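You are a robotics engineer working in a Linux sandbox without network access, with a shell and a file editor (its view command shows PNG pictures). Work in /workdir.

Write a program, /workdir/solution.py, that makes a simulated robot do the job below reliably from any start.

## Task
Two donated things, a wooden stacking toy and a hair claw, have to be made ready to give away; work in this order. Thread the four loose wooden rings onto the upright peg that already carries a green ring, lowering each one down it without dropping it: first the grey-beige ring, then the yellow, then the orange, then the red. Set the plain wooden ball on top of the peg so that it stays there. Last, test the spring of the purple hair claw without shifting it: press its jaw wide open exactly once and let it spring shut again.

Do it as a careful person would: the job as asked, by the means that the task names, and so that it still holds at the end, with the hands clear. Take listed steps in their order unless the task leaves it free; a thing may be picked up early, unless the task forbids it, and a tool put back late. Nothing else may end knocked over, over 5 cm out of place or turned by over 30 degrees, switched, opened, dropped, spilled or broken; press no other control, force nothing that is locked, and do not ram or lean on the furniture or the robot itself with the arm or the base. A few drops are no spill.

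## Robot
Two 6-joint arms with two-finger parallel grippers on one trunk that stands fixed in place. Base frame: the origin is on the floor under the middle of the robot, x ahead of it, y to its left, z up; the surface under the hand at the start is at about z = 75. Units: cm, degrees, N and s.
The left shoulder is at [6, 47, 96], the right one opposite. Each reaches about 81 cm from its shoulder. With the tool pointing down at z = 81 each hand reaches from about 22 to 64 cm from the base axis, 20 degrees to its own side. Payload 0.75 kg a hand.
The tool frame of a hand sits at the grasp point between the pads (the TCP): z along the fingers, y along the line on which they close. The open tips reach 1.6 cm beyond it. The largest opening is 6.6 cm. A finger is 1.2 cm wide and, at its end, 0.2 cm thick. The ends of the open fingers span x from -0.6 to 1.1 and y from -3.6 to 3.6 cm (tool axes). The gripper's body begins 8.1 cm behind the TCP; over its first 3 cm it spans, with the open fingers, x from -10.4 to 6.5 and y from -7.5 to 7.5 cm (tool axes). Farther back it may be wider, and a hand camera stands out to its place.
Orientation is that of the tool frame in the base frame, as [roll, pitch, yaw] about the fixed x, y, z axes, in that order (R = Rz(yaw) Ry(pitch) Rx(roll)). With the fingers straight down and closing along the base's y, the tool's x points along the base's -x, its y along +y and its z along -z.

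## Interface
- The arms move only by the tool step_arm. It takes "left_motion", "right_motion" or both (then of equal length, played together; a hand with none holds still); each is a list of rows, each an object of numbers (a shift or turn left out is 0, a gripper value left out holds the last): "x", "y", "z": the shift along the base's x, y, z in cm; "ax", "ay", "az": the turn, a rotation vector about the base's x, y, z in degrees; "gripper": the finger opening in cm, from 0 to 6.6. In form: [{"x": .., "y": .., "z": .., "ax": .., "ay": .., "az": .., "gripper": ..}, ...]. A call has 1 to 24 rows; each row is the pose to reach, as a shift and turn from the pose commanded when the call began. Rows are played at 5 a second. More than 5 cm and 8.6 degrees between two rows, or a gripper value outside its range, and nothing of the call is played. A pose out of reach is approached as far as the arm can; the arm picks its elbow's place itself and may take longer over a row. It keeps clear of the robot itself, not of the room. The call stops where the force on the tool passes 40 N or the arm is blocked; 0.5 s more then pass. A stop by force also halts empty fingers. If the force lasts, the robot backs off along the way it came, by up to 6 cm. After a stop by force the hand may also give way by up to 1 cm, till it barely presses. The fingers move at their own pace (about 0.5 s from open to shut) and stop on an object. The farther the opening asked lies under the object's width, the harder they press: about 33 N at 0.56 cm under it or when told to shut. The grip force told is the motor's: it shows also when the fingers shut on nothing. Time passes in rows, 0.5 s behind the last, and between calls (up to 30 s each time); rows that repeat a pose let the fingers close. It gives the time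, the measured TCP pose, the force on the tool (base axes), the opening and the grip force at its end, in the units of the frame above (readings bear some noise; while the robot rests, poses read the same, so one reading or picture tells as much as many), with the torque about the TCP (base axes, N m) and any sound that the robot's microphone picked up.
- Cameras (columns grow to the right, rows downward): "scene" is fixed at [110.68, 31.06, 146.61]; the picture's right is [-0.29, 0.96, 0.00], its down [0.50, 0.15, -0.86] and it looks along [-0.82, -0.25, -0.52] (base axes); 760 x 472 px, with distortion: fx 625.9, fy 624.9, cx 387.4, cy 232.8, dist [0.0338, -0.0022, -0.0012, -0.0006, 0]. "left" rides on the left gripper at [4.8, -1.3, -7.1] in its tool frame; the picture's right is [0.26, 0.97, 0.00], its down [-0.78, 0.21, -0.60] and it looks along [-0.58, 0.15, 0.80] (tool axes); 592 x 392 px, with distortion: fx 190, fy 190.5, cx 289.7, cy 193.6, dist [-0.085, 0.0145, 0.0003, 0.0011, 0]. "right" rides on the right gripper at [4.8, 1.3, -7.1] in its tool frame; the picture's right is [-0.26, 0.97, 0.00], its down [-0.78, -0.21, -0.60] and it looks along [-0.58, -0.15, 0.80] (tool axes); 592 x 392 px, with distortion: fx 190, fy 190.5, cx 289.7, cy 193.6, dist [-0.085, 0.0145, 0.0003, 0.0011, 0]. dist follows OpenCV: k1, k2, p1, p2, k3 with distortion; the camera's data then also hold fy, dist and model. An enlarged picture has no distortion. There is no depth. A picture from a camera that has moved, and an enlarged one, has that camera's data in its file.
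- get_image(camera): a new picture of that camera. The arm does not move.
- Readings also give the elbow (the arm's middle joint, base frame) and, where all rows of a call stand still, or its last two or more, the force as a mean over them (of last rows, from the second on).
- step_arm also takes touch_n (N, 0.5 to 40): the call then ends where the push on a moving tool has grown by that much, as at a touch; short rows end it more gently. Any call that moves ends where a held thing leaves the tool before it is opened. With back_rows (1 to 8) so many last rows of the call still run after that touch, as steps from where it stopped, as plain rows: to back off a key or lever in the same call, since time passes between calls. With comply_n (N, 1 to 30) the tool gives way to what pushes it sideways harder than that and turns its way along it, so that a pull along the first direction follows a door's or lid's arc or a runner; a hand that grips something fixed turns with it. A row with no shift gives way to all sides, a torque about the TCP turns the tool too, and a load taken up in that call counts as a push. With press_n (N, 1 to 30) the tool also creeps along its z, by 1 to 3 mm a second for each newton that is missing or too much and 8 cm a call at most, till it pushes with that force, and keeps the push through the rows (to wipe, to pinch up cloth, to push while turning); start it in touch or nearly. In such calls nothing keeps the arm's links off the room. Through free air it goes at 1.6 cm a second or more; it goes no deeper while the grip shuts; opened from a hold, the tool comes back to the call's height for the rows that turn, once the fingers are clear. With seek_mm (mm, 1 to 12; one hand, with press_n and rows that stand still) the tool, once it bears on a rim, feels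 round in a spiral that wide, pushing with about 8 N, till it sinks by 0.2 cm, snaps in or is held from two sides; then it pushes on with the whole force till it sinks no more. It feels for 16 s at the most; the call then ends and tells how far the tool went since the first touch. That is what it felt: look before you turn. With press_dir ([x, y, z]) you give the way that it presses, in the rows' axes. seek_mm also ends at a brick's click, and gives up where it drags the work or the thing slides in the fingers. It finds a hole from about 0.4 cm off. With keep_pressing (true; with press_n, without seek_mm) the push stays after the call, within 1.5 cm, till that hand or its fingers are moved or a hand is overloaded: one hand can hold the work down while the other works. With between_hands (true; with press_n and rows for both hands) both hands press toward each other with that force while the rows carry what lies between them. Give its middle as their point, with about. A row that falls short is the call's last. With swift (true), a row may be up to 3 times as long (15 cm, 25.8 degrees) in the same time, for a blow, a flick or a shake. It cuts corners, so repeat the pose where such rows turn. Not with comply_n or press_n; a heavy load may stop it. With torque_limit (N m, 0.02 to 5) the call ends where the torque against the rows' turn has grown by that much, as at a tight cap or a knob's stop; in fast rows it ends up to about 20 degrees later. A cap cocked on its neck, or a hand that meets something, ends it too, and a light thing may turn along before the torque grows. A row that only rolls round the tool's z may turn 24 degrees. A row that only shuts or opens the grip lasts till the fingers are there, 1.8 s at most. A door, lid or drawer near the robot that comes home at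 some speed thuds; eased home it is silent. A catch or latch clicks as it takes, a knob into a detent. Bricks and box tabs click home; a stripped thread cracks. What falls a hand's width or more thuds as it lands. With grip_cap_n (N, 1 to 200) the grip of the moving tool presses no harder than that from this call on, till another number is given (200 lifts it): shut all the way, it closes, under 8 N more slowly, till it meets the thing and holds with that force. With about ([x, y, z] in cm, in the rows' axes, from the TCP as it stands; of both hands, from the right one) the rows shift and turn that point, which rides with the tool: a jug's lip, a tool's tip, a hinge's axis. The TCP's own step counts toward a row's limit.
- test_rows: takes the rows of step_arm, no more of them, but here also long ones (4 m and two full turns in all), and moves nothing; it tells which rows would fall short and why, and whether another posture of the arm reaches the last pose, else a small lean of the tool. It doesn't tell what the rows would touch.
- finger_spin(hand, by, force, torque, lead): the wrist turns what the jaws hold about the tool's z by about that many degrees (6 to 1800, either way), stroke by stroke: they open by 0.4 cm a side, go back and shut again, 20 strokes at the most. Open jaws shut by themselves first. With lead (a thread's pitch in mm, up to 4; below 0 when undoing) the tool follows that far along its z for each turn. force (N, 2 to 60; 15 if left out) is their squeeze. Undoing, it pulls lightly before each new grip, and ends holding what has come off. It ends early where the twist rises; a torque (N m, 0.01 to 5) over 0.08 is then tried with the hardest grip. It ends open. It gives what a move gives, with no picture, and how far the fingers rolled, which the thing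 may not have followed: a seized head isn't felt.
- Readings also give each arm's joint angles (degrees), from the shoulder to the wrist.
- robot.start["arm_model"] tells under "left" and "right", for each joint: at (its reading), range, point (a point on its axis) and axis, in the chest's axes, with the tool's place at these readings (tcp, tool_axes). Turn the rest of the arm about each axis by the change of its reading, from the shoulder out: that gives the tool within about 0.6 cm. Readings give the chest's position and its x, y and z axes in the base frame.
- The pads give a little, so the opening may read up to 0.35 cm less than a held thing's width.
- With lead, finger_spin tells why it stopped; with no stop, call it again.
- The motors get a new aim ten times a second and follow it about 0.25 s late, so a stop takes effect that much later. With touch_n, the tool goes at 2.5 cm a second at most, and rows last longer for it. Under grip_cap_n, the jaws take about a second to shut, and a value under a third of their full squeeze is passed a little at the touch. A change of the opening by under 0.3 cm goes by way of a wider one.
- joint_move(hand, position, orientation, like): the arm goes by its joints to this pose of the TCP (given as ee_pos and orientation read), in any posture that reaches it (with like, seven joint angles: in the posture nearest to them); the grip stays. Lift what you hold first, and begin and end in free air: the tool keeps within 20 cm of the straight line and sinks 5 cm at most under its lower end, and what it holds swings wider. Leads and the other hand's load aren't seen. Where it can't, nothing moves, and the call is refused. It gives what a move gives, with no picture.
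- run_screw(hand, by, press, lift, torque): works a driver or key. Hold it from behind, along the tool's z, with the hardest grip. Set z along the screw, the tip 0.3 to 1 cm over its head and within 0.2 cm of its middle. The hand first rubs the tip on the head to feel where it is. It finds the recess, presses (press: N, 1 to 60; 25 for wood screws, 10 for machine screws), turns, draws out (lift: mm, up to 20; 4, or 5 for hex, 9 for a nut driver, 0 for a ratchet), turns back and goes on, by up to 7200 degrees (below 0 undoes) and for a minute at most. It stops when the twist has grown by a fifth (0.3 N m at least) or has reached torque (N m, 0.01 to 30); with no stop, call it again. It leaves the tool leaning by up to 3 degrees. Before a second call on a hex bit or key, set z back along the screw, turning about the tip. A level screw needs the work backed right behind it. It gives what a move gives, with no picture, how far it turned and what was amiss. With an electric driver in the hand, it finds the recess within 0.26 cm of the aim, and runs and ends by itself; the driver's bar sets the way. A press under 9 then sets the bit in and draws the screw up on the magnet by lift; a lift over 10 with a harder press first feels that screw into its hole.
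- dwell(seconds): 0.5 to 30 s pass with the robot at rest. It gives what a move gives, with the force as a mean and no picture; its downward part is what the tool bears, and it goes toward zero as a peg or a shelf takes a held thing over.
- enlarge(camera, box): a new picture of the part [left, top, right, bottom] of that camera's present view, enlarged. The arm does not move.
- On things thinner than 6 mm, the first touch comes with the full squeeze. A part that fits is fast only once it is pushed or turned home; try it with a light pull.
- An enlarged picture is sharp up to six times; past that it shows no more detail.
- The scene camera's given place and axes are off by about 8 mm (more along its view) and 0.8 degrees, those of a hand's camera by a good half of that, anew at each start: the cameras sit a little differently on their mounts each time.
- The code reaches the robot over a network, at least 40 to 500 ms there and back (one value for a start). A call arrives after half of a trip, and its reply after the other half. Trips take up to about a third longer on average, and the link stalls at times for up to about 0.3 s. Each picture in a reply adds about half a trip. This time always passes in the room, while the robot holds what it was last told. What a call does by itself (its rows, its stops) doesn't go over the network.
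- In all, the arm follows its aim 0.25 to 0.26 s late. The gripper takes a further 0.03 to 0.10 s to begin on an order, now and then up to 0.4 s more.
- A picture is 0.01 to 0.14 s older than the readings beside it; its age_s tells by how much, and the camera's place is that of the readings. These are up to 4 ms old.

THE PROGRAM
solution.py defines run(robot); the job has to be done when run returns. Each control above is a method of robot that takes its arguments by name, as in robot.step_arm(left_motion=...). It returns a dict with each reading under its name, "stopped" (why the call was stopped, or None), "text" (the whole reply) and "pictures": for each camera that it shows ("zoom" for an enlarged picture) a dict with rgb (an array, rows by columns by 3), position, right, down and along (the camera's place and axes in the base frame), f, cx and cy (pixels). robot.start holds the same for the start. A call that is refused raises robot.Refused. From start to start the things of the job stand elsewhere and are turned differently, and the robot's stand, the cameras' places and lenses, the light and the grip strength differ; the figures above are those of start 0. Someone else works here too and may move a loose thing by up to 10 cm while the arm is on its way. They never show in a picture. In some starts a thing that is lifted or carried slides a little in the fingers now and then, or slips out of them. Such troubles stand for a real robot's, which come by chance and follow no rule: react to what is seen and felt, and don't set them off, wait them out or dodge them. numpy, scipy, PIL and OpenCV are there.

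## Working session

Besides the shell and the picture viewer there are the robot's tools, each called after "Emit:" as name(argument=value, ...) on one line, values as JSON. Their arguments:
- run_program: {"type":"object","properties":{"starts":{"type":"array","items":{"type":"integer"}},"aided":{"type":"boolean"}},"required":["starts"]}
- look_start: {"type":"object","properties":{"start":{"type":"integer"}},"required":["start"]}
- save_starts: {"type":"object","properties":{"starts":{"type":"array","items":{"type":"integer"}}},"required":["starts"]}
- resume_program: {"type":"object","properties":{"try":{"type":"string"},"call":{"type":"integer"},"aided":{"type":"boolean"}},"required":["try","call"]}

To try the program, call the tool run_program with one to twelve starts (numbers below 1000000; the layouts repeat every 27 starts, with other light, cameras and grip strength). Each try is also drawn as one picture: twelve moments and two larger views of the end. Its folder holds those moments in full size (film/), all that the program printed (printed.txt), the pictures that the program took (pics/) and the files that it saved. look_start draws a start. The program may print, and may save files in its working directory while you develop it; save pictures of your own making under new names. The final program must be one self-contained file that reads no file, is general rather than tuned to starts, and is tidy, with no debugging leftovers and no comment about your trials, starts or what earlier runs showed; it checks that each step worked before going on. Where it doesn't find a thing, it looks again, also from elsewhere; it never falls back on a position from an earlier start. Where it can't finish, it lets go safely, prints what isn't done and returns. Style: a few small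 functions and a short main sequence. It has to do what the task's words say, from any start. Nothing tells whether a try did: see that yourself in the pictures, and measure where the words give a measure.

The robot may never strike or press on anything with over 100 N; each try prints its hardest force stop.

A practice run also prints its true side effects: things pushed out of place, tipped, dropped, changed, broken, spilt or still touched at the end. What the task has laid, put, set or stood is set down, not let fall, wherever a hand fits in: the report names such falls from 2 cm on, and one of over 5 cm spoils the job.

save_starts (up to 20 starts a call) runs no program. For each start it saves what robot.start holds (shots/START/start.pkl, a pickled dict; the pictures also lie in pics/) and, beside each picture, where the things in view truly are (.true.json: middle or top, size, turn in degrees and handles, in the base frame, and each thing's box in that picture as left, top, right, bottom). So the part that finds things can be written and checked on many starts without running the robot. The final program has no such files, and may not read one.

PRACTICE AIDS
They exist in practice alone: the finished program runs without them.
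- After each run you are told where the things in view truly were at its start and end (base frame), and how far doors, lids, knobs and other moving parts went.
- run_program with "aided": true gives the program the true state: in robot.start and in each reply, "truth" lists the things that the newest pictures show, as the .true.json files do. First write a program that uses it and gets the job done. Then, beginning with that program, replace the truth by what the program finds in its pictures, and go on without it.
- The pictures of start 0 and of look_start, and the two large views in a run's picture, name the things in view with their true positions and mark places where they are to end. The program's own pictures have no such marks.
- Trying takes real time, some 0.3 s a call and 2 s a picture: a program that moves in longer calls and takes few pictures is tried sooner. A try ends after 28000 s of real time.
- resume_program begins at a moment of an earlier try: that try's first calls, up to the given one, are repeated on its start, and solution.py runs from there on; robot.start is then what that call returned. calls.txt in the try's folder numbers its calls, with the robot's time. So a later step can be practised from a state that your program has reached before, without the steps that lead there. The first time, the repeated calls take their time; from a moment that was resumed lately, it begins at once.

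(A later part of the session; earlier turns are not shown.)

```bash
cd /workdir; cat dev/core.py
```

```text
"""Thread the rings and the ball onto the stacking peg, then test the hair claw's spring.

Things are found by fitting their outlines to pictures. The right hand does the work and is
guided by its own camera, which is calibrated on the fingertips and on the upright peg.
Lengths are in cm, angles in degrees.
"""
from collections import namedtuple
from contextlib import suppress
from itertools import cycle, product

import cv2
import numpy as np
from scipy.spatial.transform import Rotation

UP = np.array([0.0, 0.0, 1.0])
UP_IN_HAND = -np.array([np.sin(np.radians(20)), 0, np.cos(np.radians(20))])  # in the tool frame, at the easiest lean
TABLE_Z, CARRY_Z, OPEN = 75.0, 96.5, 6.6
RING_RADIUS = {"grey-beige": 3.2, "yellow": 2.9, "orange": 2.7, "red": 2.45}
RING_HEIGHT, HOLE_RADIUS, BALL_RADIUS, PEG_HEIGHT = 1.85, 0.85, 2.35, 12.6
# How far above the table each thing's origin lies: the peg's tip, the claw's hinge, the others' middle.
HEIGHT = {"peg": PEG_HEIGHT, **dict.fromkeys(RING_RADIUS, RING_HEIGHT / 2), "ball": 2.2, "claw": 3.1}
# Lowest and highest hue, saturation and brightness, with the table as white.
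COLOURS = {"grey-beige": [(28, 0.07, 0.35), (80, 0.38, 1.3)], "green": [(35, 0.04, 0.2), (120, 0.4, 0.98)],
           "yellow": [(40, 0.5, 0.35), (60, 1, 2)], "orange": [(17, 0.44, 0.35), (31, 1, 2)],
           "red": [(2, 0.36, 0.3), (17, 1, 2)], "wood": [(22, 0.2, 0.35), (46, 0.72, 2)],
           "ball": [(24.5, 0.26, 0.12), (43, 0.78, 2)], "purple": [(235, 0.1, 0.05), (320, 0.8, 1.2)],
           "black": [(0, 0, 0), (360, 1, 0.42)]}
GOOD_MATCH = 0.62
MOST_OFFERS = 2  # how often a thing is brought to the peg before it is set down and taken anew
LEANS, ANY_LEAN = range(5, 56, 5), range(-45, 56, 5)
LOOKOUTS = [(28, -29, 103), (42, -12, 102), (26, -16, 102), (46, -34, 102), (28, -44, 102)]

Part = namedtuple("Part", "points colour hollow loose", defaults=(False, False))


class Failed(Exception):
    """A step that could not be done."""


# ---------------------------------------------------------------- geometry

def norm(vector):
    return float(np.linalg.norm(vector))


def unit(vector):
    return vector / np.linalg.norm(vector, axis=-1, keepdims=True)


def angle(a, b):
    return np.degrees(np.arctan2(norm(np.cross(a, b)), a @ b))


def turn(vector):
    return Rotation.from_rotvec(vector, degrees=True).as_matrix()


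def hand_axes(toward, lean):
    """Fingers down, with their tips swung by `lean` toward a bearing; the camera looks that way."""
    return turn([0, 0, toward]) @ turn([0, -lean, 0]) @ np.diag([-1.0, 1.0, -1.0])


class Pose:
    def __init__(self, pos, axes=np.eye(3)):
        self.pos, self.axes = np.array(pos, float), axes

    def __call__(self, points):
        return np.asarray(points) @ self.axes.T + self.pos

    def __matmul__(self, other):
        return Pose(self(other.pos), self.axes @ other.axes)

    def __add__(self, shift):
        return Pose(self.pos + shift, self.axes)

    def inverse(self):
        return Pose(-self.pos @ self.axes, self.axes.T)

    def moved(self, step):
        """Shifted by step[:3] and turned on the spot by step[3:]."""
        return Pose(self.pos + step[:3], turn(step[3:]) @ self.axes)

    def step_to(self, other):
        return np.r_[other.pos - self.pos, Rotation.from_matrix(other.axes @ self.axes.T).as_rotvec(degrees=True)]


def heading(pose):
    return np.degrees(np.arctan2(-pose.axes[0, 1], pose.axes[1, 1]))


def upright(pose):
    return Pose(pose.pos, turn([0, 0, heading(pose)]))


def is_tilted(pose):
    return angle(pose.axes[:, 2], UP) > 30


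def overhead(pose):
    return pose + UP * max(0, CARRY_Z - pose.pos[2])


def poised(hand, height=None, behind=0):
    """The hand drawn up and back, to the carrying height if no other is given, with its camera still on the spot."""
    way = hand.axes @ UP_IN_HAND if hand.axes[2, 0] < 0 else UP
    return hand + way / way[2] * (height or CARRY_Z - hand.pos[2]) + turn([0, 0, heading(hand)]) @ [-behind, 0, 0]


# ---------------------------------------------------------------- shapes: lists of convex parts, the uppermost first

def lathe(radius, low, high, rounding):
    """Surface points of an upright cylinder with rounded edges."""
    around = np.linspace(0, 2 * np.pi, 96, endpoint=False)
    arc = np.linspace(0, np.pi / 2, 1 + int(12 * rounding ** 0.5))
    radii, rise = radius - rounding * (1 - np.cos(arc)), rounding * (1 - np.sin(arc))
    return np.concatenate([np.c_[r * np.cos(around), r * np.sin(around), np.full(96, z)]
                           for r, z in zip(np.r_[radii, radii], np.r_[low + rise, high - rise])])


def ring_shape(name):
    half = RING_HEIGHT / 2
    return [Part(lathe(HOLE_RADIUS, half, half, 0), name, hollow=True),
            Part(lathe(RING_RADIUS[name], -half, half, 0.56), name)]


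def seat(count):
    """The top of the stack, from the peg's tip, with so many rings above the green one."""
    return 1.8 + (1 + count) * RING_HEIGHT - PEG_HEIGHT


def peg_shape(stacked):
    """The peg, from its tip, with these things above the green ring. They have play on it."""
    discs = [(3.4, "green")] + [(RING_RADIUS[name], name) for name in stacked if name != "ball"]
    rings = [Part(lathe(radius, seat(i - 1), seat(i), 0.56), colour, loose=True)
             for i, (radius, colour) in enumerate(discs)]
    level = seat(len(discs) - 1)
    top = Part(lathe(0.6, level - 0.3, 0, 0.38), "wood")
    if "ball" in stacked:
        top = Part(BALL_SHAPE[0].points + (level + HEIGHT["ball"]) * UP, "wood")
    return [top, *rings[::-1], Part(lathe(3.6, -PEG_HEIGHT, seat(-1), 0.56), "green")]


def finger_shape(width, length):
    """The last `length` cm of both fingers, in the tool frame."""
    tip = np.array([[-0.1, -0.01, 1.6], [0.864, -0.01, 1.6], [0.864, 0.23, 1.6], [-0.1, 0.23, 1.6]])
    flare = np.array([[-0.337, 0.089, -1], [0.209, 0.089, -1], [0.209, 0.412, -1], [-0.337, 0.412, -1]])
    finger = np.r_[tip, tip + length * flare] + [0, width / 2, 0]
    return [Part(finger * [1, side, 1], "black") for side in (1, -1)]


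def claw_shape():
    """The shut claw as one lump, from the middle of its hinge, which runs along y."""
    bends = np.array([(1.57, 4.08, -0.5), (2.05, 4.08, -1.6), (1.56, 4.08, -2.66), (0.3, 4.08, -2.8)])
    rib = (bends[:, None] + lathe(0.27, -0.27, 0.27, 0.27)[::13]).reshape(-1, 3)
    quarter = np.r_[rib, [(0.52, 4.47, 0.22), (0.52, 4.47, -0.22), (1.25, 2, 1.17), (1.1, 2, 1.3)]]
    return [Part(np.concatenate([quarter * [x, y, 1] for x in (1, -1) for y in (1, -1)]), "purple")]


CLAW_SHAPE = claw_shape()
BALL_SHAPE = [Part(lathe(BALL_RADIUS, -BALL_RADIUS, BALL_RADIUS, BALL_RADIUS), "ball")]
# Balls (x, y, z, radius) that cover the open hand, in the tool frame.
HAND_BULK = np.array([(x, side * y, z, r) for side in (1, -1) for x, y, z, r in
                      [(0.4, 3.4, 1.2, 0.5), (0.3, 3.9, -0.5, 1), (0.2, 4.5, -2.5, 1.6), (0, 5.1, -4.5, 2.3),
                       (0, 5.1, -7, 2.2), (0, 5.5, -10, 2.8), (0, 2, -10, 3.3)]]
                     + [(5.4, 1.4, -7.9, 1.7), (-7.5, 0, -12.5, 3.8), (0, 0, -15, 3.5)])


# ---------------------------------------------------------------- seeing

def table_colour(rgb):
    pixels = rgb[::3, ::3].reshape(-1, 3).astype(np.float32)
    pale = pixels[pixels.min(1) > np.maximum(0.62 * pixels.max(1), 55)]
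    if len(pale) < 100:
        return np.float32([200, 200, 200])
    return np.median(pale[pale.sum(1) >= np.percentile(pale.sum(1), 30)], axis=0)


def sample(image, pixels):
    flat = pixels.reshape(len(pixels), -1, 2).astype(np.float32)
    values = cv2.remap(image, flat, None, cv2.INTER_LINEAR, borderMode=cv2.BORDER_REPLICATE)
    return values.reshape(pixels.shape[:-1] + image.shape[2:])


class View:
    """A picture, the pose of its camera and the parts that stand in the way."""

    def __init__(self, picture, pose, tint, in_front=()):
        self.pose = pose
        self.focal = np.array([picture["f"], picture.get("fy", picture["f"])])
        self.centre = np.array([picture["cx"], picture["cy"]])
        self.rgb = picture["rgb"]
        if "dist" in picture:
            lens = np.r_[np.c_[np.diag(self.focal), self.centre], [UP]]
            self.rgb = cv2.undistort(self.rgb, lens, np.array(picture["dist"], float))
        white = tint * table_colour(self.rgb).sum() / tint.sum()
        balanced = cv2.GaussianBlur(self.rgb.astype(np.float32), (0, 0), 0.7) / white
        self.hsv = cv2.cvtColor(balanced, cv2.COLOR_RGB2HSV)
        self.lab = cv2.cvtColor(0.75 * balanced, cv2.COLOR_RGB2Lab) * np.float32([1, 1.5, 1.5])
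        self.masks = {name: cv2.inRange(self.hsv, *np.array(limits, float)) / np.float32(255)
                      for name, limits in COLOURS.items()}
        self.hidden = np.ones(self.rgb.shape[:2], np.uint8)
        self.hidden[4:-4, 4:-4] = 0
        for points in in_front:
            self.cover(self.hidden, points)
        self.fill_claw()

    def fill_claw(self):
        """Paint over the gaps between the claw's teeth, so that it has one plain outline."""
        mask = cv2.medianBlur(np.uint8(self.masks["purple"]) & (1 - self.hidden), 3)
        mask = cv2.morphologyEx(mask, cv2.MORPH_CLOSE, np.ones((3, 3)))
        for patch in cv2.findContours(mask, cv2.RETR_EXTERNAL, cv2.CHAIN_APPROX_SIMPLE)[0]:
            if cv2.contourArea(patch) > 250:
                cv2.fillConvexPoly(self.masks["purple"], cv2.convexHull(patch), 1)
                cv2.fillConvexPoly(self.lab, cv2.convexHull(patch), (30, 40, -40))

    def project(self, points):
        local = self.pose.inverse()(points)
        return local[..., :2] / np.maximum(local[..., 2:], 0.5) * self.focal + self.centre

    def scale(self, place):
        """Pixels to the centimetre at this place."""
        return self.focal[0] / norm(place - self.pose.pos)

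    def cover(self, mask, points):
        hull = cv2.convexHull(np.round(self.project(points)).astype(np.int32))
        cv2.fillConvexPoly(mask, hull, 1)
        cv2.polylines(mask, [hull], True, 1, 4)

    def outline(self, shape, pose):
        """Points along the shape's outline: place, outward normal in the picture, part, whether in sight."""
        covered, found = np.zeros_like(self.hidden), []
        for index, part in enumerate(shape):
            points = pose(part.points)
            hull = cv2.convexHull(self.project(points).astype(np.float32), returnPoints=False)[:, 0]
            corners = points[np.r_[hull, hull[0]]]
            sides = np.diff(self.project(corners), axis=0) + 1e-9
            run = np.r_[0, np.cumsum(np.hypot(*sides.T))]
            stops = np.linspace(0, run[-1], int(np.clip(run[-1] / 4, 20, 100)), endpoint=False)
            places = np.stack([np.interp(stops, run, column) for column in corners.T], axis=1)
            normals = unit(sides[np.searchsorted(run, stops, "right") - 1, ::-1]) * [1, -1]
            free = sample(covered, self.project(places)) == 0
            found.append((places[free], normals[free] * (-1 if part.hollow else 1), np.full(free.sum(), index)))
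            if not part.hollow:
                self.cover(covered, points)
        places, normals, parts = (np.concatenate(column) for column in zip(*found))
        return places, normals, parts, sample(self.hidden, self.project(places)) == 0

    def likeness(self, shape, pose, steps, margin, unseen=0.25):
        """For each step from the pose: how well the right colour ends within `margin` of the outline."""
        places, normals, parts, _ = self.outline(shape, pose)
        moved = (places - pose.pos) @ turn(steps[:, 3:]).transpose(0, 2, 1) + (pose.pos + steps[:, :3])[:, None]
        pixels = self.project(moved)
        across = normals * max(1.5, margin * self.scale(places.mean(0)))
        contrast = np.linalg.norm(sample(self.lab, pixels - across) - sample(self.lab, pixels + across), axis=2)
        score = np.minimum(contrast / 14, 1)
        for index in np.unique(parts):
            score[:, parts == index] *= sample(self.masks[shape[index].colour], (pixels - across)[:, parts == index])
        return np.nanmean(np.where(sample(self.hidden, pixels), unseen, score), axis=1)

    def search(self, shape, pose, spread):
        """The likeliest pose within about `spread` of this one, by ever narrower sampling."""
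        random, covariance = np.random.default_rng(0), np.diag(spread ** 2)
        for margin in (0.5, 0.45, 0.35, 0.25, 0.18, 0.12, 0.08):
            steps = random.multivariate_normal(np.zeros(6), covariance, 1200)
            steps[:200] *= 0.3
            best = steps[np.argsort(-self.likeness(shape, pose, steps, margin))[:30]]
            pose, covariance = pose.moved(best[0]), np.cov(best.T) + np.diag((0.03 * spread) ** 2)
        return pose

    def edges(self, pixels, normals, colours, reach):
        """How far along each normal the colour ends at a clear edge, and whether there is one."""
        offsets = np.arange(-reach - 1.5, reach + 1.6, 0.5)
        lines = pixels[:, None] + offsets[:, None] * normals[:, None]
        along = (normals[:, ::-1] * [1, -1])[:, None]
        profile = sum(sample(self.lab, lines + shift * along) for shift in (-1, 0, 1)) / 3
        slope = np.linalg.norm(profile[:, 4:] - profile[:, :-4], axis=2)
        before, here, after, offsets = slope[:, :-2], slope[:, 1:-1], slope[:, 2:], offsets[3:-3]
        peaks = here * (here >= before) * (here >= after) * np.exp(-0.5 * (offsets / reach) ** 2)
        for colour in set(colours):
            peaks[colours == colour] *= 0.4 + 0.6 * sample(self.masks[colour], lines[colours == colour, :-6])
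        exact = offsets + 0.25 * (after - before) / np.maximum(2 * here - before - after, 1e-6)
        chosen = np.arange(len(pixels)), peaks.argmax(1)
        return exact[chosen], here[chosen] * (peaks[chosen] > 0) > 1.5

    def refine(self, shape, pose, expected, spread):
        """Lay the outline on the picture's edges. Gives the pose and the share of the outline that agrees."""
        colours = np.array([part.colour for part in shape])
        plays = np.zeros((len(shape), 2))  # how far each part lies off the shape's axis
        prior = np.r_[spread, np.repeat([0.06 if part.loose else 1e-4 for part in shape], 2)] ** -2
        for reach in np.geomspace(max(5, 0.2 * self.scale(pose.pos)), 2, 7).clip(2.5):
            shifted = [part._replace(points=part.points + [*play, 0]) for part, play in zip(shape, plays)]
            places, normals, parts, seen = self.outline(shifted, pose)
            if seen.sum() < np.clip(0.3 * len(seen), 12, 40):
                return pose, 0.0
            places, normals, parts = places[seen], normals[seen], parts[seen]
            pixels, local = self.project(places), pose.inverse()(places)
            gaps, clear = self.edges(pixels, normals, colours[parts], reach)
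            slopes = np.stack([((self.project(pose.moved(step)(local)) - pixels) * normals).sum(1) * 1e3
                               for step in np.eye(6) * 1e-3], axis=1)
            slopes = np.hstack([slopes] + [slopes[:, :2] * (parts == i)[:, None] for i in range(len(shape))])
            step, back = np.zeros(len(prior)), np.r_[pose.step_to(expected), -plays.ravel()]
            for _ in range(6):
                weighted = slopes.T * (clear / (1 + ((gaps - slopes @ step) * 6 / reach) ** 2))
                step = np.linalg.solve(weighted @ slopes + np.diag(prior), weighted @ gaps + prior * back)
            pose, plays = pose.moved(step[:6]), plays + step[6:].reshape(-1, 2)
        agree = clear & (abs(gaps - slopes @ step) < max(1, 0.03 * self.scale(pose.pos)))
        return pose, float(agree.mean())

    def match(self, shape, expected, shift, tilt=3):
        """The shape's best pose within about `shift` of the expected one, and how well it matches (0 to 1)."""
        tilt = 0.01 if shape is BALL_SHAPE else tilt
        spread = np.r_[np.broadcast_to(shift, 3), tilt, tilt, 15 if shape is CLAW_SHAPE else 0.01]
        best = expected, 0.0
        for scope in (0, [1, 1, 0.3, 0.3, 0.3, 1], 1):
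            guess = self.search(shape, expected, spread * scope) if scope else expected
            pose, share = self.refine(shape, guess, expected, spread)
            if share:
                score = (2 * share + self.likeness(shape, pose, np.zeros((1, 6)), 0.25, np.nan)[0]) / 3
                best = max(best, (pose, score), key=lambda match: match[1])
            if best[1] > 0.95:
                break
        return best

    def fit(self, shape, expected, shift, least=GOOD_MATCH):
        """The shape's pose near the expected one, or None where the picture does not show it."""
        pose, score = self.match(shape, expected, shift)
        return pose if score > least else None

    def hole_axes(self, ball):
        """The axes of the ball at this place, from the dark disc of its hole, or None where that does not show."""
        axes, sight = Rotation.random(20000, 0).as_matrix(), ball - self.pose.pos
        axes = axes[axes[:, :, 2] @ sight > BALL_RADIUS + 0.2 * norm(sight)]
        rims = ((lathe(radius, 0, 0, 0) - HEIGHT["ball"] * UP) @ axes.transpose(0, 2, 1) for radius in (0.65, 0.9))
        inside, outside = (sample(self.hsv, self.project(ball + rim))[..., 2] + 0.05 for rim in rims)
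        shade = np.percentile(inside / outside, 73, axis=1)
        return axes[shade.argmin()] if shade.min() < 0.72 else None

    def find(self, shape, height):
        """Search the whole table within reach for a shape whose origin lies `height` above it."""
        grid = np.arange(-4, 4, 0.4)
        steps = np.array([(x, y, 0, 0, 0, 0) for x in grid for y in grid])
        spots, yaws = [], (0, 45, 90, 135) if shape is CLAW_SHAPE else (0,)
        for x, y, yaw in product(range(18, 76, 8), range(-54, 20, 8), yaws):
            cell = Pose([x, y, TABLE_Z + height], turn([0, 0, yaw]))
            if sample(self.masks[shape[0].colour] * (1 - self.hidden), self.project(cell.pos + steps[:, :3])).any():
                scores = self.likeness(shape, cell, steps, 0.45)
                spots.append((scores.max(), cell.moved(steps[scores.argmax()])))
        for score, spot in sorted(spots, key=lambda spot: -spot[0])[:3]:
            pose = self.fit(shape, spot, 0.6, 0.8 if shape is BALL_SHAPE else 0.7) if score > 0.4 else None
            if pose:
                return pose
        return None


# ---------------------------------------------------------------- moving

class Arm:
    """One arm: its pose, its camera and moves that make up for the friction in its joints."""

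    def __init__(self, robot, side):
        self.robot, self.side, self.reading = robot, side, robot.start
        model = robot.start["arm_model"][side]
        joints = np.array([model["point"][i] for i in (1, 3, 5)] + [model["tcp"]])
        self.shoulder = joints[0] + robot.start["chest position"]
        self.links = np.linalg.norm(np.diff(joints, axis=0), axis=1)
        self.stoop = angle(joints[1] - joints[0], UP) + model["range"][1][1] - model["at"][1]  # the upper arm's limit
        self.skew = np.eye(3)  # turns the hand's axes as read into the true ones
        first = robot.start["pictures"][side]
        self.tints = [unit(table_colour(first["rgb"]))]  # the table's colour in each picture so far
        self.mount = self.pose.inverse() @ camera_pose(first)

    @property
    def pose(self):
        axes = Rotation.from_euler("xyz", self.reading[self.side + "_orientation"], degrees=True).as_matrix()
        return Pose(self.reading[self.side + "_ee_pos"], self.skew @ axes)

    @property
    def width(self):
        return self.reading[self.side + "_width"]

    @property
    def tint(self):
        return np.median(self.tints, axis=0)

    def bearing(self, place):
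        return np.degrees(np.arctan2(*(place - self.shoulder)[1::-1]))

    def twist(self, pose):
        """How far the hand at this pose is turned from facing away from the shoulder."""
        return (heading(pose) - self.bearing(pose.pos) + 180) % 360 - 180

    def joints(self, pose):
        """A point on each joint's axis, and those axes, with the hand at this pose."""
        upper, fore, hand = self.links
        fingers = self.skew.T @ pose.axes[:, 2]
        wrist = pose.pos - hand * fingers
        span, outward = norm(wrist - self.shoulder), unit(wrist - self.shoulder)
        level = unit(np.cross(UP, outward))
        along = (span ** 2 + upper ** 2 - fore ** 2) / (2 * span)
        elbow = self.shoulder + along * outward + max(upper ** 2 - along ** 2, 4) ** 0.5 * np.cross(outward, level)
        forearm = unit(wrist - elbow)
        return (np.array([self.shoulder, self.shoulder, elbow, wrist, wrist, wrist]),
                np.array([UP, level, level, forearm, unit(np.cross(forearm, fingers)), fingers]))

    def strain(self, pose):
        """Zero for an easy pose; more with the arm stretched or the wrist straight; infinite out of reach."""
        points, axes = self.joints(pose)
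        slack = min(self.links[:2].sum() - norm(points[3] - self.shoulder),
                    (self.stoop - angle(points[2] - self.shoulder, UP)) * 0.7)
        bend = angle(axes[3], axes[5])
        if slack < 1 or not 15 < bend < 120 or angle(axes[2], axes[4]) > 110 or angle(axes[4], pose.axes[:, 1]) > 155:
            return np.inf
        return max(0, 3.5 - slack) + max(0, 35 - bend) / 6

    def jacobian(self, pose):
        points, axes = self.joints(pose)
        return np.r_[np.radians(np.cross(axes, pose.pos - points)).T, axes.T]

    def turns(self, pose, step):
        """How far each joint turns for this step."""
        return np.linalg.lstsq(self.jacobian(pose), step, rcond=None)[0]

    def lead(self, pose, step, less):
        """How far the command has to run ahead for the joints to follow this step."""
        levers = np.hypot(*(pose.pos - self.joints(pose)[0]).T[:2])
        play = (np.array([0.12, 0.019 * levers[1], 0.014 * levers[2], 0.15, 0.1, 0]) - less).clip(0)
        return self.jacobian(pose) @ (play * np.clip(self.turns(pose, step) / 0.1, -1, 1))

    def rows(self, steps):
        keys = "x", "y", "z", "ax", "ay", "az"
        return [dict(zip(keys, np.r_[step[:3], step[3:] @ self.skew].tolist())) for step in steps]

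    def command(self, control, **arguments):
        try:
            self.reading = control(**arguments)
        except self.robot.Refused as refusal:
            raise Failed(f"a move was refused: {refusal}") from refusal
        if self.reading["stopped"]:
            raise Failed(f"the arm was stopped: {self.reading['stopped']}")

    def play(self, steps, widths=(), **options):
        rows = self.rows(steps)
        for row, width in zip(rows, widths):
            row["gripper"] = float(width)
        self.command(self.robot.step_arm, **{self.side + "_motion": rows}, **options)

    def move(self, goal, pace=2.5, less=0):
        """Go straight to the goal at `pace` cm a row, with each joint's lead cut by `less`."""
        start = self.pose
        step = start.step_to(goal)
        count = int(max(norm(step[:3]) / pace, norm(step[3:]) / 5.5)) + 1
        if count > 19:
            self.move(start.moved(step / 2), pace)
            self.move(goal, pace * 1.1)
        else:
            parts = np.outer(np.minimum(np.arange(1, count + 4) / count, 1), step)
            leads = np.array([np.zeros(6)] + [self.lead(start.moved(part), step, less) for part in parts])
            self.play([*(parts + (leads[:-1] + leads[1:]) / 2), step])

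    def settle(self, goal, within=0.07, pace=1.0):
        """Move, and correct until the readings are that near the goal (twice that in height)."""
        less, before = 0, 0
        for _ in range(7):
            start = self.pose
            step = start.step_to(goal)
            if norm(step[:3] * [1, 1, 0.5]) < within:
                return
            turns = self.turns(start, step)
            less, before = less + np.minimum(0.3 * abs(turns), 0.07) * (turns * before < 0), turns
            self.move(goal, pace, less)
            if norm(step[:3]) > max(0.5, 7 * norm(self.pose.pos - start.pos)):
                raise Failed("the hand is held back")
        if norm(goal.pos - self.pose.pos) > within + 0.4:
            raise Failed("the hand does not come to rest at its place")

    def touch_down(self):
        self.play(np.zeros((10, 6)), press_n=2, press_dir=[0, 0, -1])

    def rise(self):
        if self.pose.pos[2] < CARRY_Z - 1.5:
            self.move(overhead(self.pose), 1.5)

    def swing(self, goal):
        """Go to the goal by the joints, with the wrist bent the usual way."""
        orientation = Rotation.from_matrix(self.skew.T @ goal.axes).as_euler("xyz", degrees=True)
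        self.command(self.robot.joint_move, hand=self.side, position=goal.pos.tolist(),
                     orientation=orientation.tolist(), like=[float(self.bearing(goal.pos)), 0, 0, 100, 0, 60, 0])

    def travel(self, goal):
        """Go up, then across to above the goal; where there is no direct way, by way of an easy pose."""
        self.rise()
        try:
            self.swing(overhead(goal))
        except Failed:
            toward = self.bearing(goal.pos)
            self.swing(Pose(self.shoulder + turn([0, 0, toward]) @ [42, 0, 6], hand_axes(toward, 10)))
            self.swing(overhead(goal))

    def meets_body(self, path, margin):
        """Ask the robot whether the arm would meet its body on this path, or within `margin` of the end."""
        beyond = [path[-1] + margin * np.array([x, y, -0.7]) for x, y in product((-1, 1), repeat=2)]
        rows = self.rows([self.pose.step_to(pose) for pose in path + beyond])
        with suppress(self.robot.Refused):
            return "body" in self.robot.test_rows(**{self.side + "_motion": rows})["text"]
        return False

    def grip(self, width, rows=1):
        widths = np.r_[np.linspace(self.width, width, rows + 1)[1:], [width] * 3].clip(0, OPEN)
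        self.play(np.zeros((len(widths), 6)), widths)

    def picture(self, points=None):
        """A picture from the hand's camera, enlarged around these points if any are given."""
        if points is None:
            picture = self.robot.get_image(camera=self.side)["pictures"][self.side]
        else:
            picture = enlarged(self.robot, self.side, self.pose @ self.mount, points)
        self.tints.append(unit(table_colour(picture["rgb"])))
        return picture

    def look(self, points=None):
        fingers = [self.pose(part.points) for part in finger_shape(self.width, 6)]
        return View(self.picture(points), self.pose @ self.mount, self.tint, fingers)


def camera_pose(picture):
    axes = np.array([picture["right"], picture["down"], picture["along"]]).T
    return Pose(picture["position"], Rotation.from_matrix(axes).as_matrix())


def extent(shape, pose, margin):
    """Points all round a shape, up to `margin` outside it."""
    points = pose(np.concatenate([part.points[::17] for part in shape]))
    return (points[:, None] + margin * np.r_[np.eye(3), -np.eye(3)]).reshape(-1, 3)


def enlarged(robot, camera, pose, points):
    lens = robot.start["pictures"][camera]
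    local, size = pose.inverse()(points), np.array(lens["rgb"].shape[1::-1])
    pixels = local[:, :2] / np.maximum(local[:, 2:], 1) * lens["f"] + [lens["cx"], lens["cy"]]
    low = np.clip(pixels.min(0), 0, size - 60)
    box = np.r_[low, np.clip(pixels.max(0), low + 60, size)]
    return robot.enlarge(camera=camera, box=[int(edge) for edge in box])["pictures"]["zoom"]
```

```bash
cd /workdir; cat dev/job.py
```

```text
# ---------------------------------------------------------------- knowing where things are

class Table:
    """Where each thing was last seen, what is on the peg and what is in the hand."""

    def __init__(self, robot, arm):
        self.robot, self.arm = robot, arm
        self.places, self.stacked, self.in_hand = {}, [], None
        self.tried = []  # the hand's poses at things so far
        self.lens = robot.start["pictures"]["scene"]
        self.offset = np.zeros(3)  # from where the fixed camera sees a thing to where the hand's camera does
        self.views = self.look_around()

    def shape(self, name):
        if name == "peg":
            return peg_shape(self.stacked)
        return {"ball": BALL_SHAPE, "claw": CLAW_SHAPE}.get(name) or ring_shape(name)

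    def scene(self):
        corners = np.array([(x, y, TABLE_Z + 3) for x in (16, 70) for y in (-52, 14)])
        picture = enlarged(self.robot, "scene", camera_pose(self.lens), corners)
        return View(picture, camera_pose(self.lens) + self.offset, table_colour(self.lens["rgb"]))

    def look_around(self):
        """Views of the table without end: by turns from the fixed camera and from the hand at the next lookout."""
        for place in cycle(np.array(LOOKOUTS)):
            yield self.scene()
            with suppress(Failed):
                self.arm.travel(Pose(place, hand_axes(self.arm.bearing(place), 12)))
            yield self.arm.look()

    def survey(self, view, names=HEIGHT):
        """Note where the view shows the things. True if any of them is at a new place."""
        moved = False
        for name in names:
            if name in self.stacked or name == self.in_hand:
                continue
            shape, known = self.shape(name), self.places.get(name)
            pose = known and view.fit(shape, known, 0.8) or view.find(shape, HEIGHT[name])
            if pose and not (known and norm(pose.pos - known.pos) < 2):
                self.places[name] = Pose(pose.pos, known.axes) if known and is_tilted(known) else upright(pose)
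                moved = True
            for part in shape if pose else ():
                view.cover(view.hidden, pose(part.points))
        return moved

    def locate(self, name):
        """The thing's pose. If that is not known, search for it."""
        for _ in range(2 * len(LOOKOUTS)):
            if name not in self.places:
                self.survey(next(self.views))
        if name not in self.places:
            raise Failed(f"cannot find the {label(name)}")
        return self.places[name]

    def see(self, name, shift, view=None):
        """Measure a thing with the hand's camera, within about `shift` of where it was last seen."""
        shape, expected = self.shape(name), self.places.pop(name)
        view = view or self.arm.look(extent(shape, expected, 0.5 + 1.5 * shift))
        pose = view.fit(shape, upright(expected), shift)
        if not pose:
            raise Failed(f"the {label(name)} is not where it was")
        self.places[name] = pose
        return pose

    def blocks(self, name):
        """A thing's bulk as upright blocks: half width, half length, radius added to both, and height."""
        if name == "peg":
            top = (0, 0, BALL_RADIUS, PEG_HEIGHT + 3) if "ball" in self.stacked else (0, 0, 0.6, PEG_HEIGHT)
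            return [top, (0, 0, 3.6, PEG_HEIGHT + seat(len(self.stacked)))]
        if name == "claw":
            return [(2.3, 4.5, 0, 3.2), (1.3, 2, 0, 4.4)]
        return [(0, 0, RING_RADIUS.get(name, BALL_RADIUS), 2 * HEIGHT[name])]

    def clearance(self, hand, skip):
        """The gap between the hand at this pose and the nearest thing."""
        gaps = [np.inf]
        for name, pose in self.places.items():
            balls = upright(pose).inverse()(hand(HAND_BULK[:, :3])) + HEIGHT[name] * UP
            for *half, radius, top in self.blocks(name) if name != skip else ():
                aside = np.hypot(*(abs(balls[:, :2]) - half).clip(0).T) - radius
                gaps.append(min(np.hypot(aside.clip(0), (balls[:, 2] - top).clip(0)) - HAND_BULK[:, 3]))
        return min(gaps)

    def easiest(self, name, paths, misfit):
        """Of these paths of the hand, one within easy reach, clear of other things and not tried in vain.

        `misfit` tells by what angle the hand's axes at the end are off the best ones for the thing.
        """
        def cost(path):
            goal, strain = path[-1], max(map(self.arm.strain, path))
            if strain == np.inf:
                return strain
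            gap = min(self.clearance(hand, name) for hand in path[1:])
            crowding = max(0, 3 - gap) ** 2 + 50 * max(0, 0.7 - gap)
            repeats = sum(norm(goal.step_to(hand) / [3, 3, 3, 20, 20, 20]) < 1 for hand in self.tried)
            return strain + crowding + repeats + misfit(goal.axes) / 10 + abs(self.arm.twist(goal)) / 100

        costs = np.array([cost(path) for path in paths])
        for margin, index in product((1, 0), np.argsort(costs)[:np.isfinite(costs).sum()]):
            if not self.arm.meets_body(paths[index], margin):
                return paths[index]
        self.places.pop(name, None)
        raise Failed(f"the {label(name)} is out of reach")


def label(name):
    return name + " ring" if name in RING_RADIUS else name


# ---------------------------------------------------------------- the job

class Job:
    def __init__(self, robot):
        self.arm, self.left = Arm(robot, "right"), Arm(robot, "left")
        self.table = Table(robot, self.arm)
        self.held = None  # the pose, in the tool frame, of the thing in the hand
        self.sources = {}  # the spot from which each thing was taken up
        self.offers = 0  # how often the thing was brought to the peg with the present grip

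    def park_left(self):
        if self.left.pose.pos[1] < 35:
            self.left.travel(Pose([38, 46, 108], hand_axes(0, 0)))

    def prepare(self):
        self.park_left()
        self.face_peg(4, 14, 12)
        self.calibrate_mount()
        self.table.see("peg", 3)
        self.face_peg(1, 8, 20)
        self.calibrate_skew()

    def face_peg(self, behind, above, lean):
        tip = self.table.locate("peg").pos
        toward = self.arm.bearing(tip)
        self.arm.travel(Pose(tip + turn([0, 0, toward]) @ [-behind, 0, above], hand_axes(toward, lean)))

    def calibrate_mount(self):
        """Find where the camera sits on the hand from the fingertips in its picture."""
        arm, spread = self.arm, np.array([0.6, 0.6, 0.7, 0.4, 0.4, 0.4])
        tips = arm.pose([(1.5, -4.6, 1.6), (1.5, 4.6, 1.6), (-1.5, 0, 1.6), (-1.5, -4.6, 1.6)])
        view = View(arm.picture(tips), arm.mount, arm.tint)
        shape, nominal = finger_shape(OPEN, 4), Pose([0, 0, 0])
        pose, share = view.refine(shape, view.search(shape, nominal, spread), nominal, spread)
        if share < 0.5:
            raise Failed("cannot make out the fingertips")
        arm.mount = pose.inverse() @ arm.mount

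    def calibrate_skew(self):
        """Find how the hand is truly turned, from the upright peg seen at both ends of a sideways move."""
        arm, table, middle, seen = self.arm, self.table, self.arm.pose, []
        for side, shift in ((-5, 2), (5, 1)):
            arm.move(middle + side * middle.axes[:, 1])
            seen.append((arm.pose.pos, table.see("peg", shift)))
        (here, first), (there, second) = seen
        apparent = (first.pos - here) - (second.pos - there)
        axis = unit(first.axes[:, 2] + second.axes[:, 2])
        fix, _ = Rotation.align_vectors([UP, unit(there - here)], [axis, unit(apparent)], [5, 1])
        if norm(fix.apply(apparent) - (there - here)) > 1.5 or fix.magnitude() > np.radians(14):
            raise Failed("two views of the peg disagree")
        arm.skew = fix.as_matrix() @ arm.skew
        table.places["peg"] = peg = Pose(there + fix.apply(second.pos - there))
        from_afar = table.scene().fit(table.shape("peg"), peg, [2, 2, 0.1])
        if from_afar:
            table.offset += peg.pos - from_afar.pos
            table.places = {"peg": peg}

    def straddle(self, name, choices, hand_at, behind=0):
        """Bring the open fingers round a thing: down to `behind` it, then forward, looking all the way.

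        `choices` gives the possible axes of the hand for the thing's pose, `hand_at` the hand's pose for both.
        """
        arm, table = self.arm, self.table

        def path(pose, axes):
            goal = hand_at(pose, axes)
            return [poised(goal), *(poised(goal, height, behind) for height in (6, 2.4, 0.4)), goal]

        for _ in range(3):
            pose = table.locate(name)
            weight = 3 if is_tilted(pose) else 1
            start, *_, goal = table.easiest(name, [path(pose, axes) for axes in choices(pose)],
                                            lambda axes: weight * angle(axes @ UP_IN_HAND, pose.axes[:, 2]))
            arm.travel(start)
            if not table.survey(table.scene()):
                break
        table.tried.append(goal)
        stages = (2, 0.5, 2), (0.6, 0.2, 1.5), (0.3, 0.25, 0.5), (0.3, 0.12, 0.5)
        for stage, (shift, within, pace) in enumerate(stages, 1):
            arm.settle(path(table.see(name, shift), goal.axes)[stage], within, pace)
        if norm(hand_at(table.see(name, 0.3), goal.axes).pos - arm.pose.pos) > 0.4:
            raise Failed(f"the {label(name)} is not between the fingers")

    def all_round(self, pose, leans=LEANS):
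        """The hand's possible axes at a round thing. To right a tilted one, it may lean either way."""
        leans = ANY_LEAN if is_tilted(pose) else leans
        return [hand_axes(self.arm.bearing(pose.pos) + twist, lean) for twist in range(-150, 151, 10) for lean in leans]

    def pick(self, name):
        arm, table = self.arm, self.table

        def grasp(pose, axes):
            depth = 0.6 if name == "ball" else 1.6 + (0.7 + 0.414 * axes[2, 0]) / axes[2, 2]
            return Pose(pose.pos - axes @ [0.45, 0, depth], axes)

        barely_fits = OPEN - 2 * RING_RADIUS.get(name, BALL_RADIUS) < 0.5
        self.straddle(name, self.all_round, grasp, 2 if barely_fits else 0)
        pose = table.places.pop(name)
        table.in_hand, self.sources[name], self.offers = name, Pose(pose.pos - HEIGHT[name] * UP), 0
        arm.grip(0, rows=6)
        self.held = arm.pose.inverse() @ pose
        self.held.pos[1] = 0
        self.check_grip()
        arm.move(poised(arm.pose), 1.5)
        self.check_grip()

    def holds(self):
        name = self.table.in_hand
        return name and -0.8 < self.arm.width - 2 * RING_RADIUS.get(name, BALL_RADIUS) < 0.1

    def check_grip(self):
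        if not self.holds():
            raise Failed(f"the {label(self.table.in_hand)} is not in the hand")

    def let_go(self):
        self.table.in_hand = None
        if self.arm.width < OPEN - 0.05:
            self.arm.grip(OPEN)
        self.arm.rise()

    def put_back(self):
        """Set the thing in the hand down as level as the arm can, at a spot from which something was taken."""
        arm, table, name = self.arm, self.table, self.table.in_hand
        points = self.held(table.shape(name)[-1].points)

        def tilt(axes):
            return angle(axes @ self.held.axes[:, 2], UP)

        def path(spot, axes):
            goal = Pose(spot.pos - [*(axes @ self.held.pos)[:2], min(points @ axes[2]) - 0.3], axes)
            regrasp = Pose(goal.pos, turn(180 * UP) @ axes @ turn(180 * UP)) if tilt(axes) > 20 else goal
            return [poised(goal), regrasp, goal]

        paths = [path(spot, axes) for spot in self.sources.values() for axes in self.all_round(spot, ANY_LEAN)]
        start, _, goal = table.easiest(name, paths, lambda axes: 3 * tilt(axes))
        arm.travel(start)
        arm.move(poised(goal, 2.5), 1.5)
        arm.move(goal, 0.5)
        arm.touch_down()
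        table.places[name], table.tried = arm.pose @ self.held, []
        self.let_go()

    def find_hole(self):
        """Turn the ball in the hand before both hands' cameras until its hole shows. Gives its axes in the hand."""
        arm, left, place = self.arm, self.left, np.array([36, -16, 110])
        toward = left.bearing(place)
        for twist, lean, onlooker in ((0, -15, left), (90, 0, arm), (90, 0, left), (180, -30, left), (270, 0, left)):
            arm.travel(Pose(place, hand_axes(toward + twist, lean)))
            left.travel(Pose(place, hand_axes(toward, 85)) @ Pose([10, -2, -12]))
            expected = arm.pose @ self.held
            view = onlooker.look(extent(BALL_SHAPE, expected, 4))
            axes = view.hole_axes(view.match(BALL_SHAPE, expected, 2 if onlooker is left else 0.4)[0].pos)
            if axes is not None:
                return arm.pose.axes.T @ axes
        return turn([90, 0, 0])  # under a finger

    def check_hole(self):
        """Make sure that the ball was taken up from its hole. If it had rolled, it needs a new grip."""
        try:
            axes = self.find_hole()
        finally:
            self.park_left()
        if angle(axes[:, 2], self.held.axes[:, 2]) > 30:
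            self.held.axes, self.offers = axes, MOST_OFFERS
            raise Failed("the ball's hole did not face down")

    def lean(self):
        """The hand's lean that holds the thing level."""
        up = self.held.axes[:, 2]
        return np.degrees(np.arctan2(-up[0], -up[2]))

    def over_peg(self, toward, gap, ahead=0):
        """The hand's pose that holds the thing level, its underside `gap` above the peg's tip and `ahead` beyond."""
        name, peg, roll = self.table.in_hand, self.table.places["peg"], np.degrees(np.arcsin(self.held.axes[1, 2]))
        if not -10 < self.lean() < 62 or abs(roll) > 20:
            raise Failed(f"the {label(name)} sits askew in the hand")
        axes = turn([0, 0, toward]) @ turn([roll, 0, 0]) @ hand_axes(0, self.lean())
        place = peg(min(gap, 0) * UP) + turn([0, 0, toward]) @ [ahead - 0.1, 0, max(gap, 0)]
        return Pose(place - axes @ self.held(-HEIGHT[name] * UP), axes)

    def path_to_peg(self, toward):
        """The hand's poses for a far and a near look at the peg, then with the thing over its tip and on the stack."""
        extra, near = self.lean() - 25, 2 if self.table.in_hand == "ball" else 3
        stops = (6, -0.33 * extra), (2, near - 0.08 * extra), (0.6, 0), (seat(len(self.table.stacked)), 0)
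        return [self.over_peg(toward, gap, ahead) for gap, ahead in stops]

    def heading_at_peg(self):
        """The straightest heading at which the arm can take the thing all the way down the peg."""
        bearing = self.arm.bearing(self.table.locate("peg").pos)
        for twist in sorted(range(-90, 91, 10), key=abs):
            path = self.path_to_peg(bearing + twist)
            if max(map(self.arm.strain, path)) < np.inf and not self.arm.meets_body(path, 0.5):
                return bearing + twist
        raise Failed("the peg is out of reach")

    def look_past_load(self, margin):
        """Measure the thing in the hand, which may have slid. Gives a view of the peg beyond it."""
        arm, table = self.arm, self.table
        self.check_grip()
        shape, expected = table.shape(table.in_hand), arm.pose @ self.held
        view = arm.look(np.r_[extent(shape, expected, 1.5), extent(table.shape("peg"), table.places["peg"], margin)])
        pose, score = view.match(shape, expected, 0.3)
        if score < 0.9:
            slid, better = view.match(shape, expected, 0.7, tilt=14)
            if better > score + 0.07:
                pose, score = slid, better
        if score < 0.7:
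            raise Failed(f"cannot make out the {label(table.in_hand)} in the hand")
        self.held = arm.pose.inverse() @ pose
        view.cover(view.hidden, pose(shape[-1].points))
        return view

    def align(self, toward):
        """Bring the hole of the thing in the hand just above the tip of the peg."""
        self.arm.travel(self.path_to_peg(toward)[0])
        for stage, shift, within in ((1, 1.2, 0.3), (2, 0.3, 0.07)):
            self.table.see("peg", shift, self.look_past_load(0.5 + shift))
            self.arm.settle(self.path_to_peg(toward)[stage], within)
        self.follow_peg()
        self.arm.settle(self.path_to_peg(toward)[2], 0.13)

    def follow_peg(self):
        """Measure the peg again from close by, where most of it may be hidden."""
        table = self.table
        peg = self.look_past_load(0.8).fit(table.shape("peg"), table.places["peg"], 0.2)
        if not peg and table.survey(table.scene(), ["peg"]):
            raise Failed("the peg was moved")
        return peg or table.places["peg"]

    def lower(self, toward):
        """Put the thing over the peg's tip and guide it down to just above the stack."""
        arm, table, name = self.arm, self.table, self.table.in_hand

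        def sink(gap):
            for leeway in (0.85, 0.6):
                goal = self.over_peg(toward, gap)
                arm.move(goal, 0.5)
                short = arm.pose.pos[2] - goal.pos[2]
                if short > leeway:
                    raise Failed(f"the {label(name)} does not go down the peg")
                if short < 0.4:
                    return

        rest = seat(len(table.stacked)) + 0.25
        for gap in np.linspace(-1, rest, int((-1 - rest) / 2.8) + 2):
            sink(gap)
            table.places["peg"] = peg = self.follow_peg()
            if norm((arm.pose @ self.held)(-HEIGHT[name] * UP) - peg(gap * UP)) > 0.9:
                raise Failed(f"the {label(name)} has not gone over the peg")

    def is_seated(self, name, trust=0):
        """Look whether the stack is better matched with this thing on top than without, give or take `trust`."""
        arm, table = self.arm, self.table
        self.face_peg(4, 8, 18)
        peg, shapes = upright(table.places["peg"]), (table.shape("peg"), peg_shape(table.stacked + [name]))
        view = arm.look(extent(shapes[1], peg, 2))
        matches = [view.match(shape, peg, 1) for shape in shapes]
        if max(score for _, score in matches) < GOOD_MATCH:
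            del table.places["peg"]
            raise Failed("the peg is not where it was")
        without, with_it = (score - angle(pose.axes[:, 2], UP) / 50 for pose, score in matches)
        if with_it + trust > without:
            table.places["peg"] = matches[1][0]
            table.stacked.append(name)
        return name in table.stacked

    def stack(self, name):
        """Put a thing on the peg, going on from wherever an earlier attempt left it."""
        if self.holds() and self.offers >= MOST_OFFERS:
            self.put_back()
        if not self.holds():
            self.let_go()
            if name in self.sources and self.is_seated(name):
                return
            self.pick(name)
        self.offers += 1
        if name == "ball":
            self.check_hole()
        toward = self.heading_at_peg()
        self.align(toward)
        self.lower(toward)
        self.let_go()
        if not self.is_seated(name, 0.05):
            raise Failed(f"the {label(name)} is not on the peg")

    def straddle_claw(self):
        """Put the fingertips on either side of the claw's wings, just above the hinge."""
        def choices(claw):
            return [hand_axes(heading(claw) + side, lean) for side in (90, -90) for lean in LEANS]

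        def pinch(claw, axes):
            axes = turn([0, 0, (heading(claw) - heading(Pose(claw.pos, axes))) % 180 - 90]) @ axes
            return Pose(claw.pos + (0.55 - 0.46 * axes[2, 0]) * UP - axes @ [0.4, 0, 1.6], axes)

        self.let_go()
        self.straddle("claw", choices, pinch)
        self.arm.grip(3.6)

    def test_claw(self):
        """Squeeze the wings together once, and let them go. The squeeze is never repeated."""
        arm, table = self.arm, self.table
        persist(self.straddle_claw)
        before = table.places["claw"]
        arm.grip(0)
        squeezed = arm.width
        arm.grip(OPEN, rows=9)
        after = table.see("claw", 0.6)
        self.let_go()
        if not 0.6 < squeezed < 1.3:
            raise Failed("the claw's jaw was not held wide open")
        if norm(after.pos - before.pos) > 1:
            raise Failed("the claw has shifted")

    def withdraw(self):
        """Leave nothing in the hand, and the hand clear of the table."""
        if self.holds():
            self.put_back()
        self.let_go()


def persist(step, *arguments):
    """Do a step, and take it up again where it goes wrong."""
    for left in range(11, -1, -1):
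        try:
            return step(*arguments)
        except Failed as trouble:
            if not left:
                raise
            print(f"Trying again: {trouble}.")


def run(robot):
    job = Job(robot)
    order = [*RING_RADIUS, "ball"]
    try:
        persist(job.prepare)
        for name in order:
            persist(job.stack, name)
        job.test_claw()
    except Failed as trouble:
        left = [f"putting the {label(name)} on the peg" for name in order if name not in job.table.stacked]
        print(f"Not done: {', '.join(left + ['testing the claw'])} ({trouble}).")
        with suppress(Failed):
            persist(job.withdraw)
```

```bash
cd /workdir; sed -n '/^15[0-9]/p;/^17[6-9]/p;/^18[0-9]/p;/^190/p' runs/039_start49/out.txt | cut -c1-300; sed -n '/^16[0-9]/p;/^17[0-3]/p' runs/039_start49/calls.txt | cut -c1-250
```

```text
150   259s   fit#125 red share 0.93 like 1.00 ok d [ 0.04  0.02 -0.03] [ 0.2 -0.2 -0. ] err [ 0.25 -0.25  0.01] true [44.2, -25.1, 87.3] tilt 1
150   259s   fit#126 peg share 0.95 like 0.82 ok d [-0.1   0.27  0.1 ] [-2.2 -1.2  0. ] err [ 0.09 -0.05  0.  ] true [44.3, -25.0, 81.3] tilt 0
150   259s OFFSET 0.35 red -1.0 [ 0.05 -0.28 -0.22] pegtilt 1.7
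151   263s     mv [-0.09  0.18 -1.93] miss [-0.01  0.01  0.07] F [-0.4, -1.1, -0.1] w 4.75
152   263s   fit#127 red share 0.81 like 0.83 ok d [-0.07 -0.04  0.04] [-0.1  0.4  0. ] err [ 0.18 -0.4  -0.01] true [44.1, -24.8, 85.5] tilt 1
152   263s   fit#128 red share 0.81 like 0.83 ok d [-0.07 -0.04  0.04] [-0.1  0.4 -0. ] err [ 0.18 -0.4  -0.01] true [44.1, -24.8, 85.5] tilt 1
152   263s   fit#129 peg share 0.94 like 0.83 ok d [-0.01  0.03  0.01] [-0.6 -0.1 -0. ] err [ 0.08 -0.02  0.01] true [44.3, -25.0, 81.3] tilt 0
152   263s OFFSET 0.21 red -3.1 [-0.16 -0.07  0.11] pegtilt 2.2
152   263s < lower None at [ 44.32 -25.18  86.52] lean 21 w 4.75
152   263s > let_go
153   267s     grip (6.6,) 6.59 0.0 [ 44.37 -25.2   86.53]
154   270s     mv [0.   0.   9.97] miss [ 0.31  0.24 -0.19] F [4.0, 3.5, -0.9] w 6.59
154   270s < let_go None at [ 44.68 -24.96  96.31] lean 21 w 6.59
154   270s > is_seated red 0.05
156   271s   fit#130 peg share 0.83 like 0.69 ok d [0.08 0.17 0.07] [ 0.1 -0.  -0. ] err [0.16 0.15 0.08] true [44.3, -25.0, 81.3] tilt 0
156   271s   fit#131 peg share 0.91 like 0.86 ok d [ 0.09  0.19 -0.  ] [-0.  -0.1 -0. ] err [0.17 0.17 0.  ] true [44.3, -25.0, 81.3] tilt 0
156   271s < is_seated True at [ 41.1  -27.05  95.27] lean 17 w 6.59
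156   271s > let_go
156   271s < let_go None at [ 41.1  -27.05  95.27] lean 17 w 6.59
156   271s > pick ball
157   271s !! None ['every row is in reach']
159   276s > survey
159   276s   fit#132 peg share 0.83 like 0.91 ok d [-0.97 -0.78 -0.11] [ 0.2 -1.3  0. ] err [-0.8  -0.61 -0.11] true [44.3, -25.0, 81.3] tilt 0
159   276s   fit#133 ball share 1.00 like 1.00 ok d [-0.35 -0.07 -0.43] [ 0. -0. -0.] err [-1.46 -0.74 -1.39] true [56.9, 3.1, 77.2] tilt 0
159   276s   fit#134 claw share 0.76 like 0.91 ok d [-0.31 -0.06 -0.27] [ 0.1 -0.2 -0.5] err [-1.13 -0.68 -0.47] true [39.6, 0.0, 78.1] [0.0, -1.0, 0.0] now -0.0
159   276s < survey False at [51.9  -1.62 95.35] lean 33 w 6.59
177   306s > survey
177   306s   fit#138 peg share 0.82 like 0.91 ok d [-0.93 -0.77 -0.09] [ 0.2 -1.2  0. ] err [-0.76 -0.6  -0.08] true [44.3, -25.0, 81.3] tilt 0
177   306s   fit#139 ball share 0.97 like 1.00 ok d [-1.27 -0.02 -0.8 ] [-0. -0.  0.] err [-0.96 -0.65 -0.8 ] true [56.9, 3.1, 77.2] tilt 0
177   306s   fit#140 claw share 0.78 like 0.94 ok d [-0.31 -0.07 -0.28] [ 0.3 -0.7 -0.5] err [-1.13 -0.69 -0.49] true [39.6, 0.0, 78.1] [0.0, -1.0, 0.0] now -0.0
177   306s < survey False at [53.17 -5.31 93.42] lean 42 w 6.59
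178   306s   fit#141 ball share 0.86 like 1.00 ok d [0.32 0.42 0.42] [-0.  0. -0.] err [ 0.63 -0.21  0.43] true [56.9, 3.1, 77.2] tilt 0
179   310s     mv [ 3.09  5.59 -9.05] miss [-0.14 -0.33  0.73] F [2.2, 3.4, -0.4] w 6.59
180   312s     mv [ 0.14  0.33 -0.73] miss [ 0.05 -0.08  0.01] F [1.0, 3.1, -0.2] w 6.59
181   312s   fit#142 ball share 0.84 like 1.00 ok d [ 0.05 -0.38 -0.05] [-0. -0. -0.] err [ 0.69 -0.59  0.37] true [56.9, 3.1, 77.2] tilt 0
182   315s     mv [ 0.74  1.2  -3.67] miss [-0.31 -0.04 -0.32] F [16.8, 13.2, -3.8] w 6.59
183   317s     mv [0.31 0.04 0.32] miss [0.13 0.07 0.56] F [0.9, 0.1, 2.1] w 6.59
184   319s     mv [-0.13 -0.07 -0.56] miss [-0.09 -0.02 -0.24] F [-16.9, -11.1, 0.6] w 6.59
185   319s   fit#143 ball share 0.86 like 1.00 ok d [-0.03  0.01 -0.03] [ 0. -0.  0.] err [ 0.66 -0.59  0.34] true [56.9, 3.1, 77.2] tilt 0
186   322s     mv [ 0.47  0.87 -1.79] miss [-0.03 -0.04 -0.19] F [15.3, 12.3, -3.7] w 6.59
187   322s   fit#144 ball share 0.93 like 0.95 ok d [-0.06 -0.08  0.05] [-0. -0.  0.] err [ 0.6  -0.67  0.39] true [56.9, 3.1, 77.2] tilt 0
188   324s     mv [ 0.05  0.12 -0.16] miss [ 0.04 -0.08 -0.05] F [9.7, 6.0, -2.8] w 6.59
189   324s   fit#145 ball share 0.93 like 0.94 ok d [-0.03 -0.03 -0.03] [-0. -0. -0.] err [ 0.57 -0.7   0.36] true [56.9, 3.1, 77.2] tilt 0
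190   328s     grip (0,) 4.39 32.9 [57.46  2.21 78.26]
160 277.8 s enlarge
161 281.2 s step_arm
162 282.9 s step_arm
163 283.2 s enlarge
164 285.6 s step_arm
165 287.3 s step_arm
166 287.5 s enlarge
167 290.2 s step_arm
168 291.9 s step_arm
169 293.8 s step_arm
170 295.7 s step_arm
171 298.1 s step_arm
172 299.6 s step_arm
173 302.2 s step_arm
```

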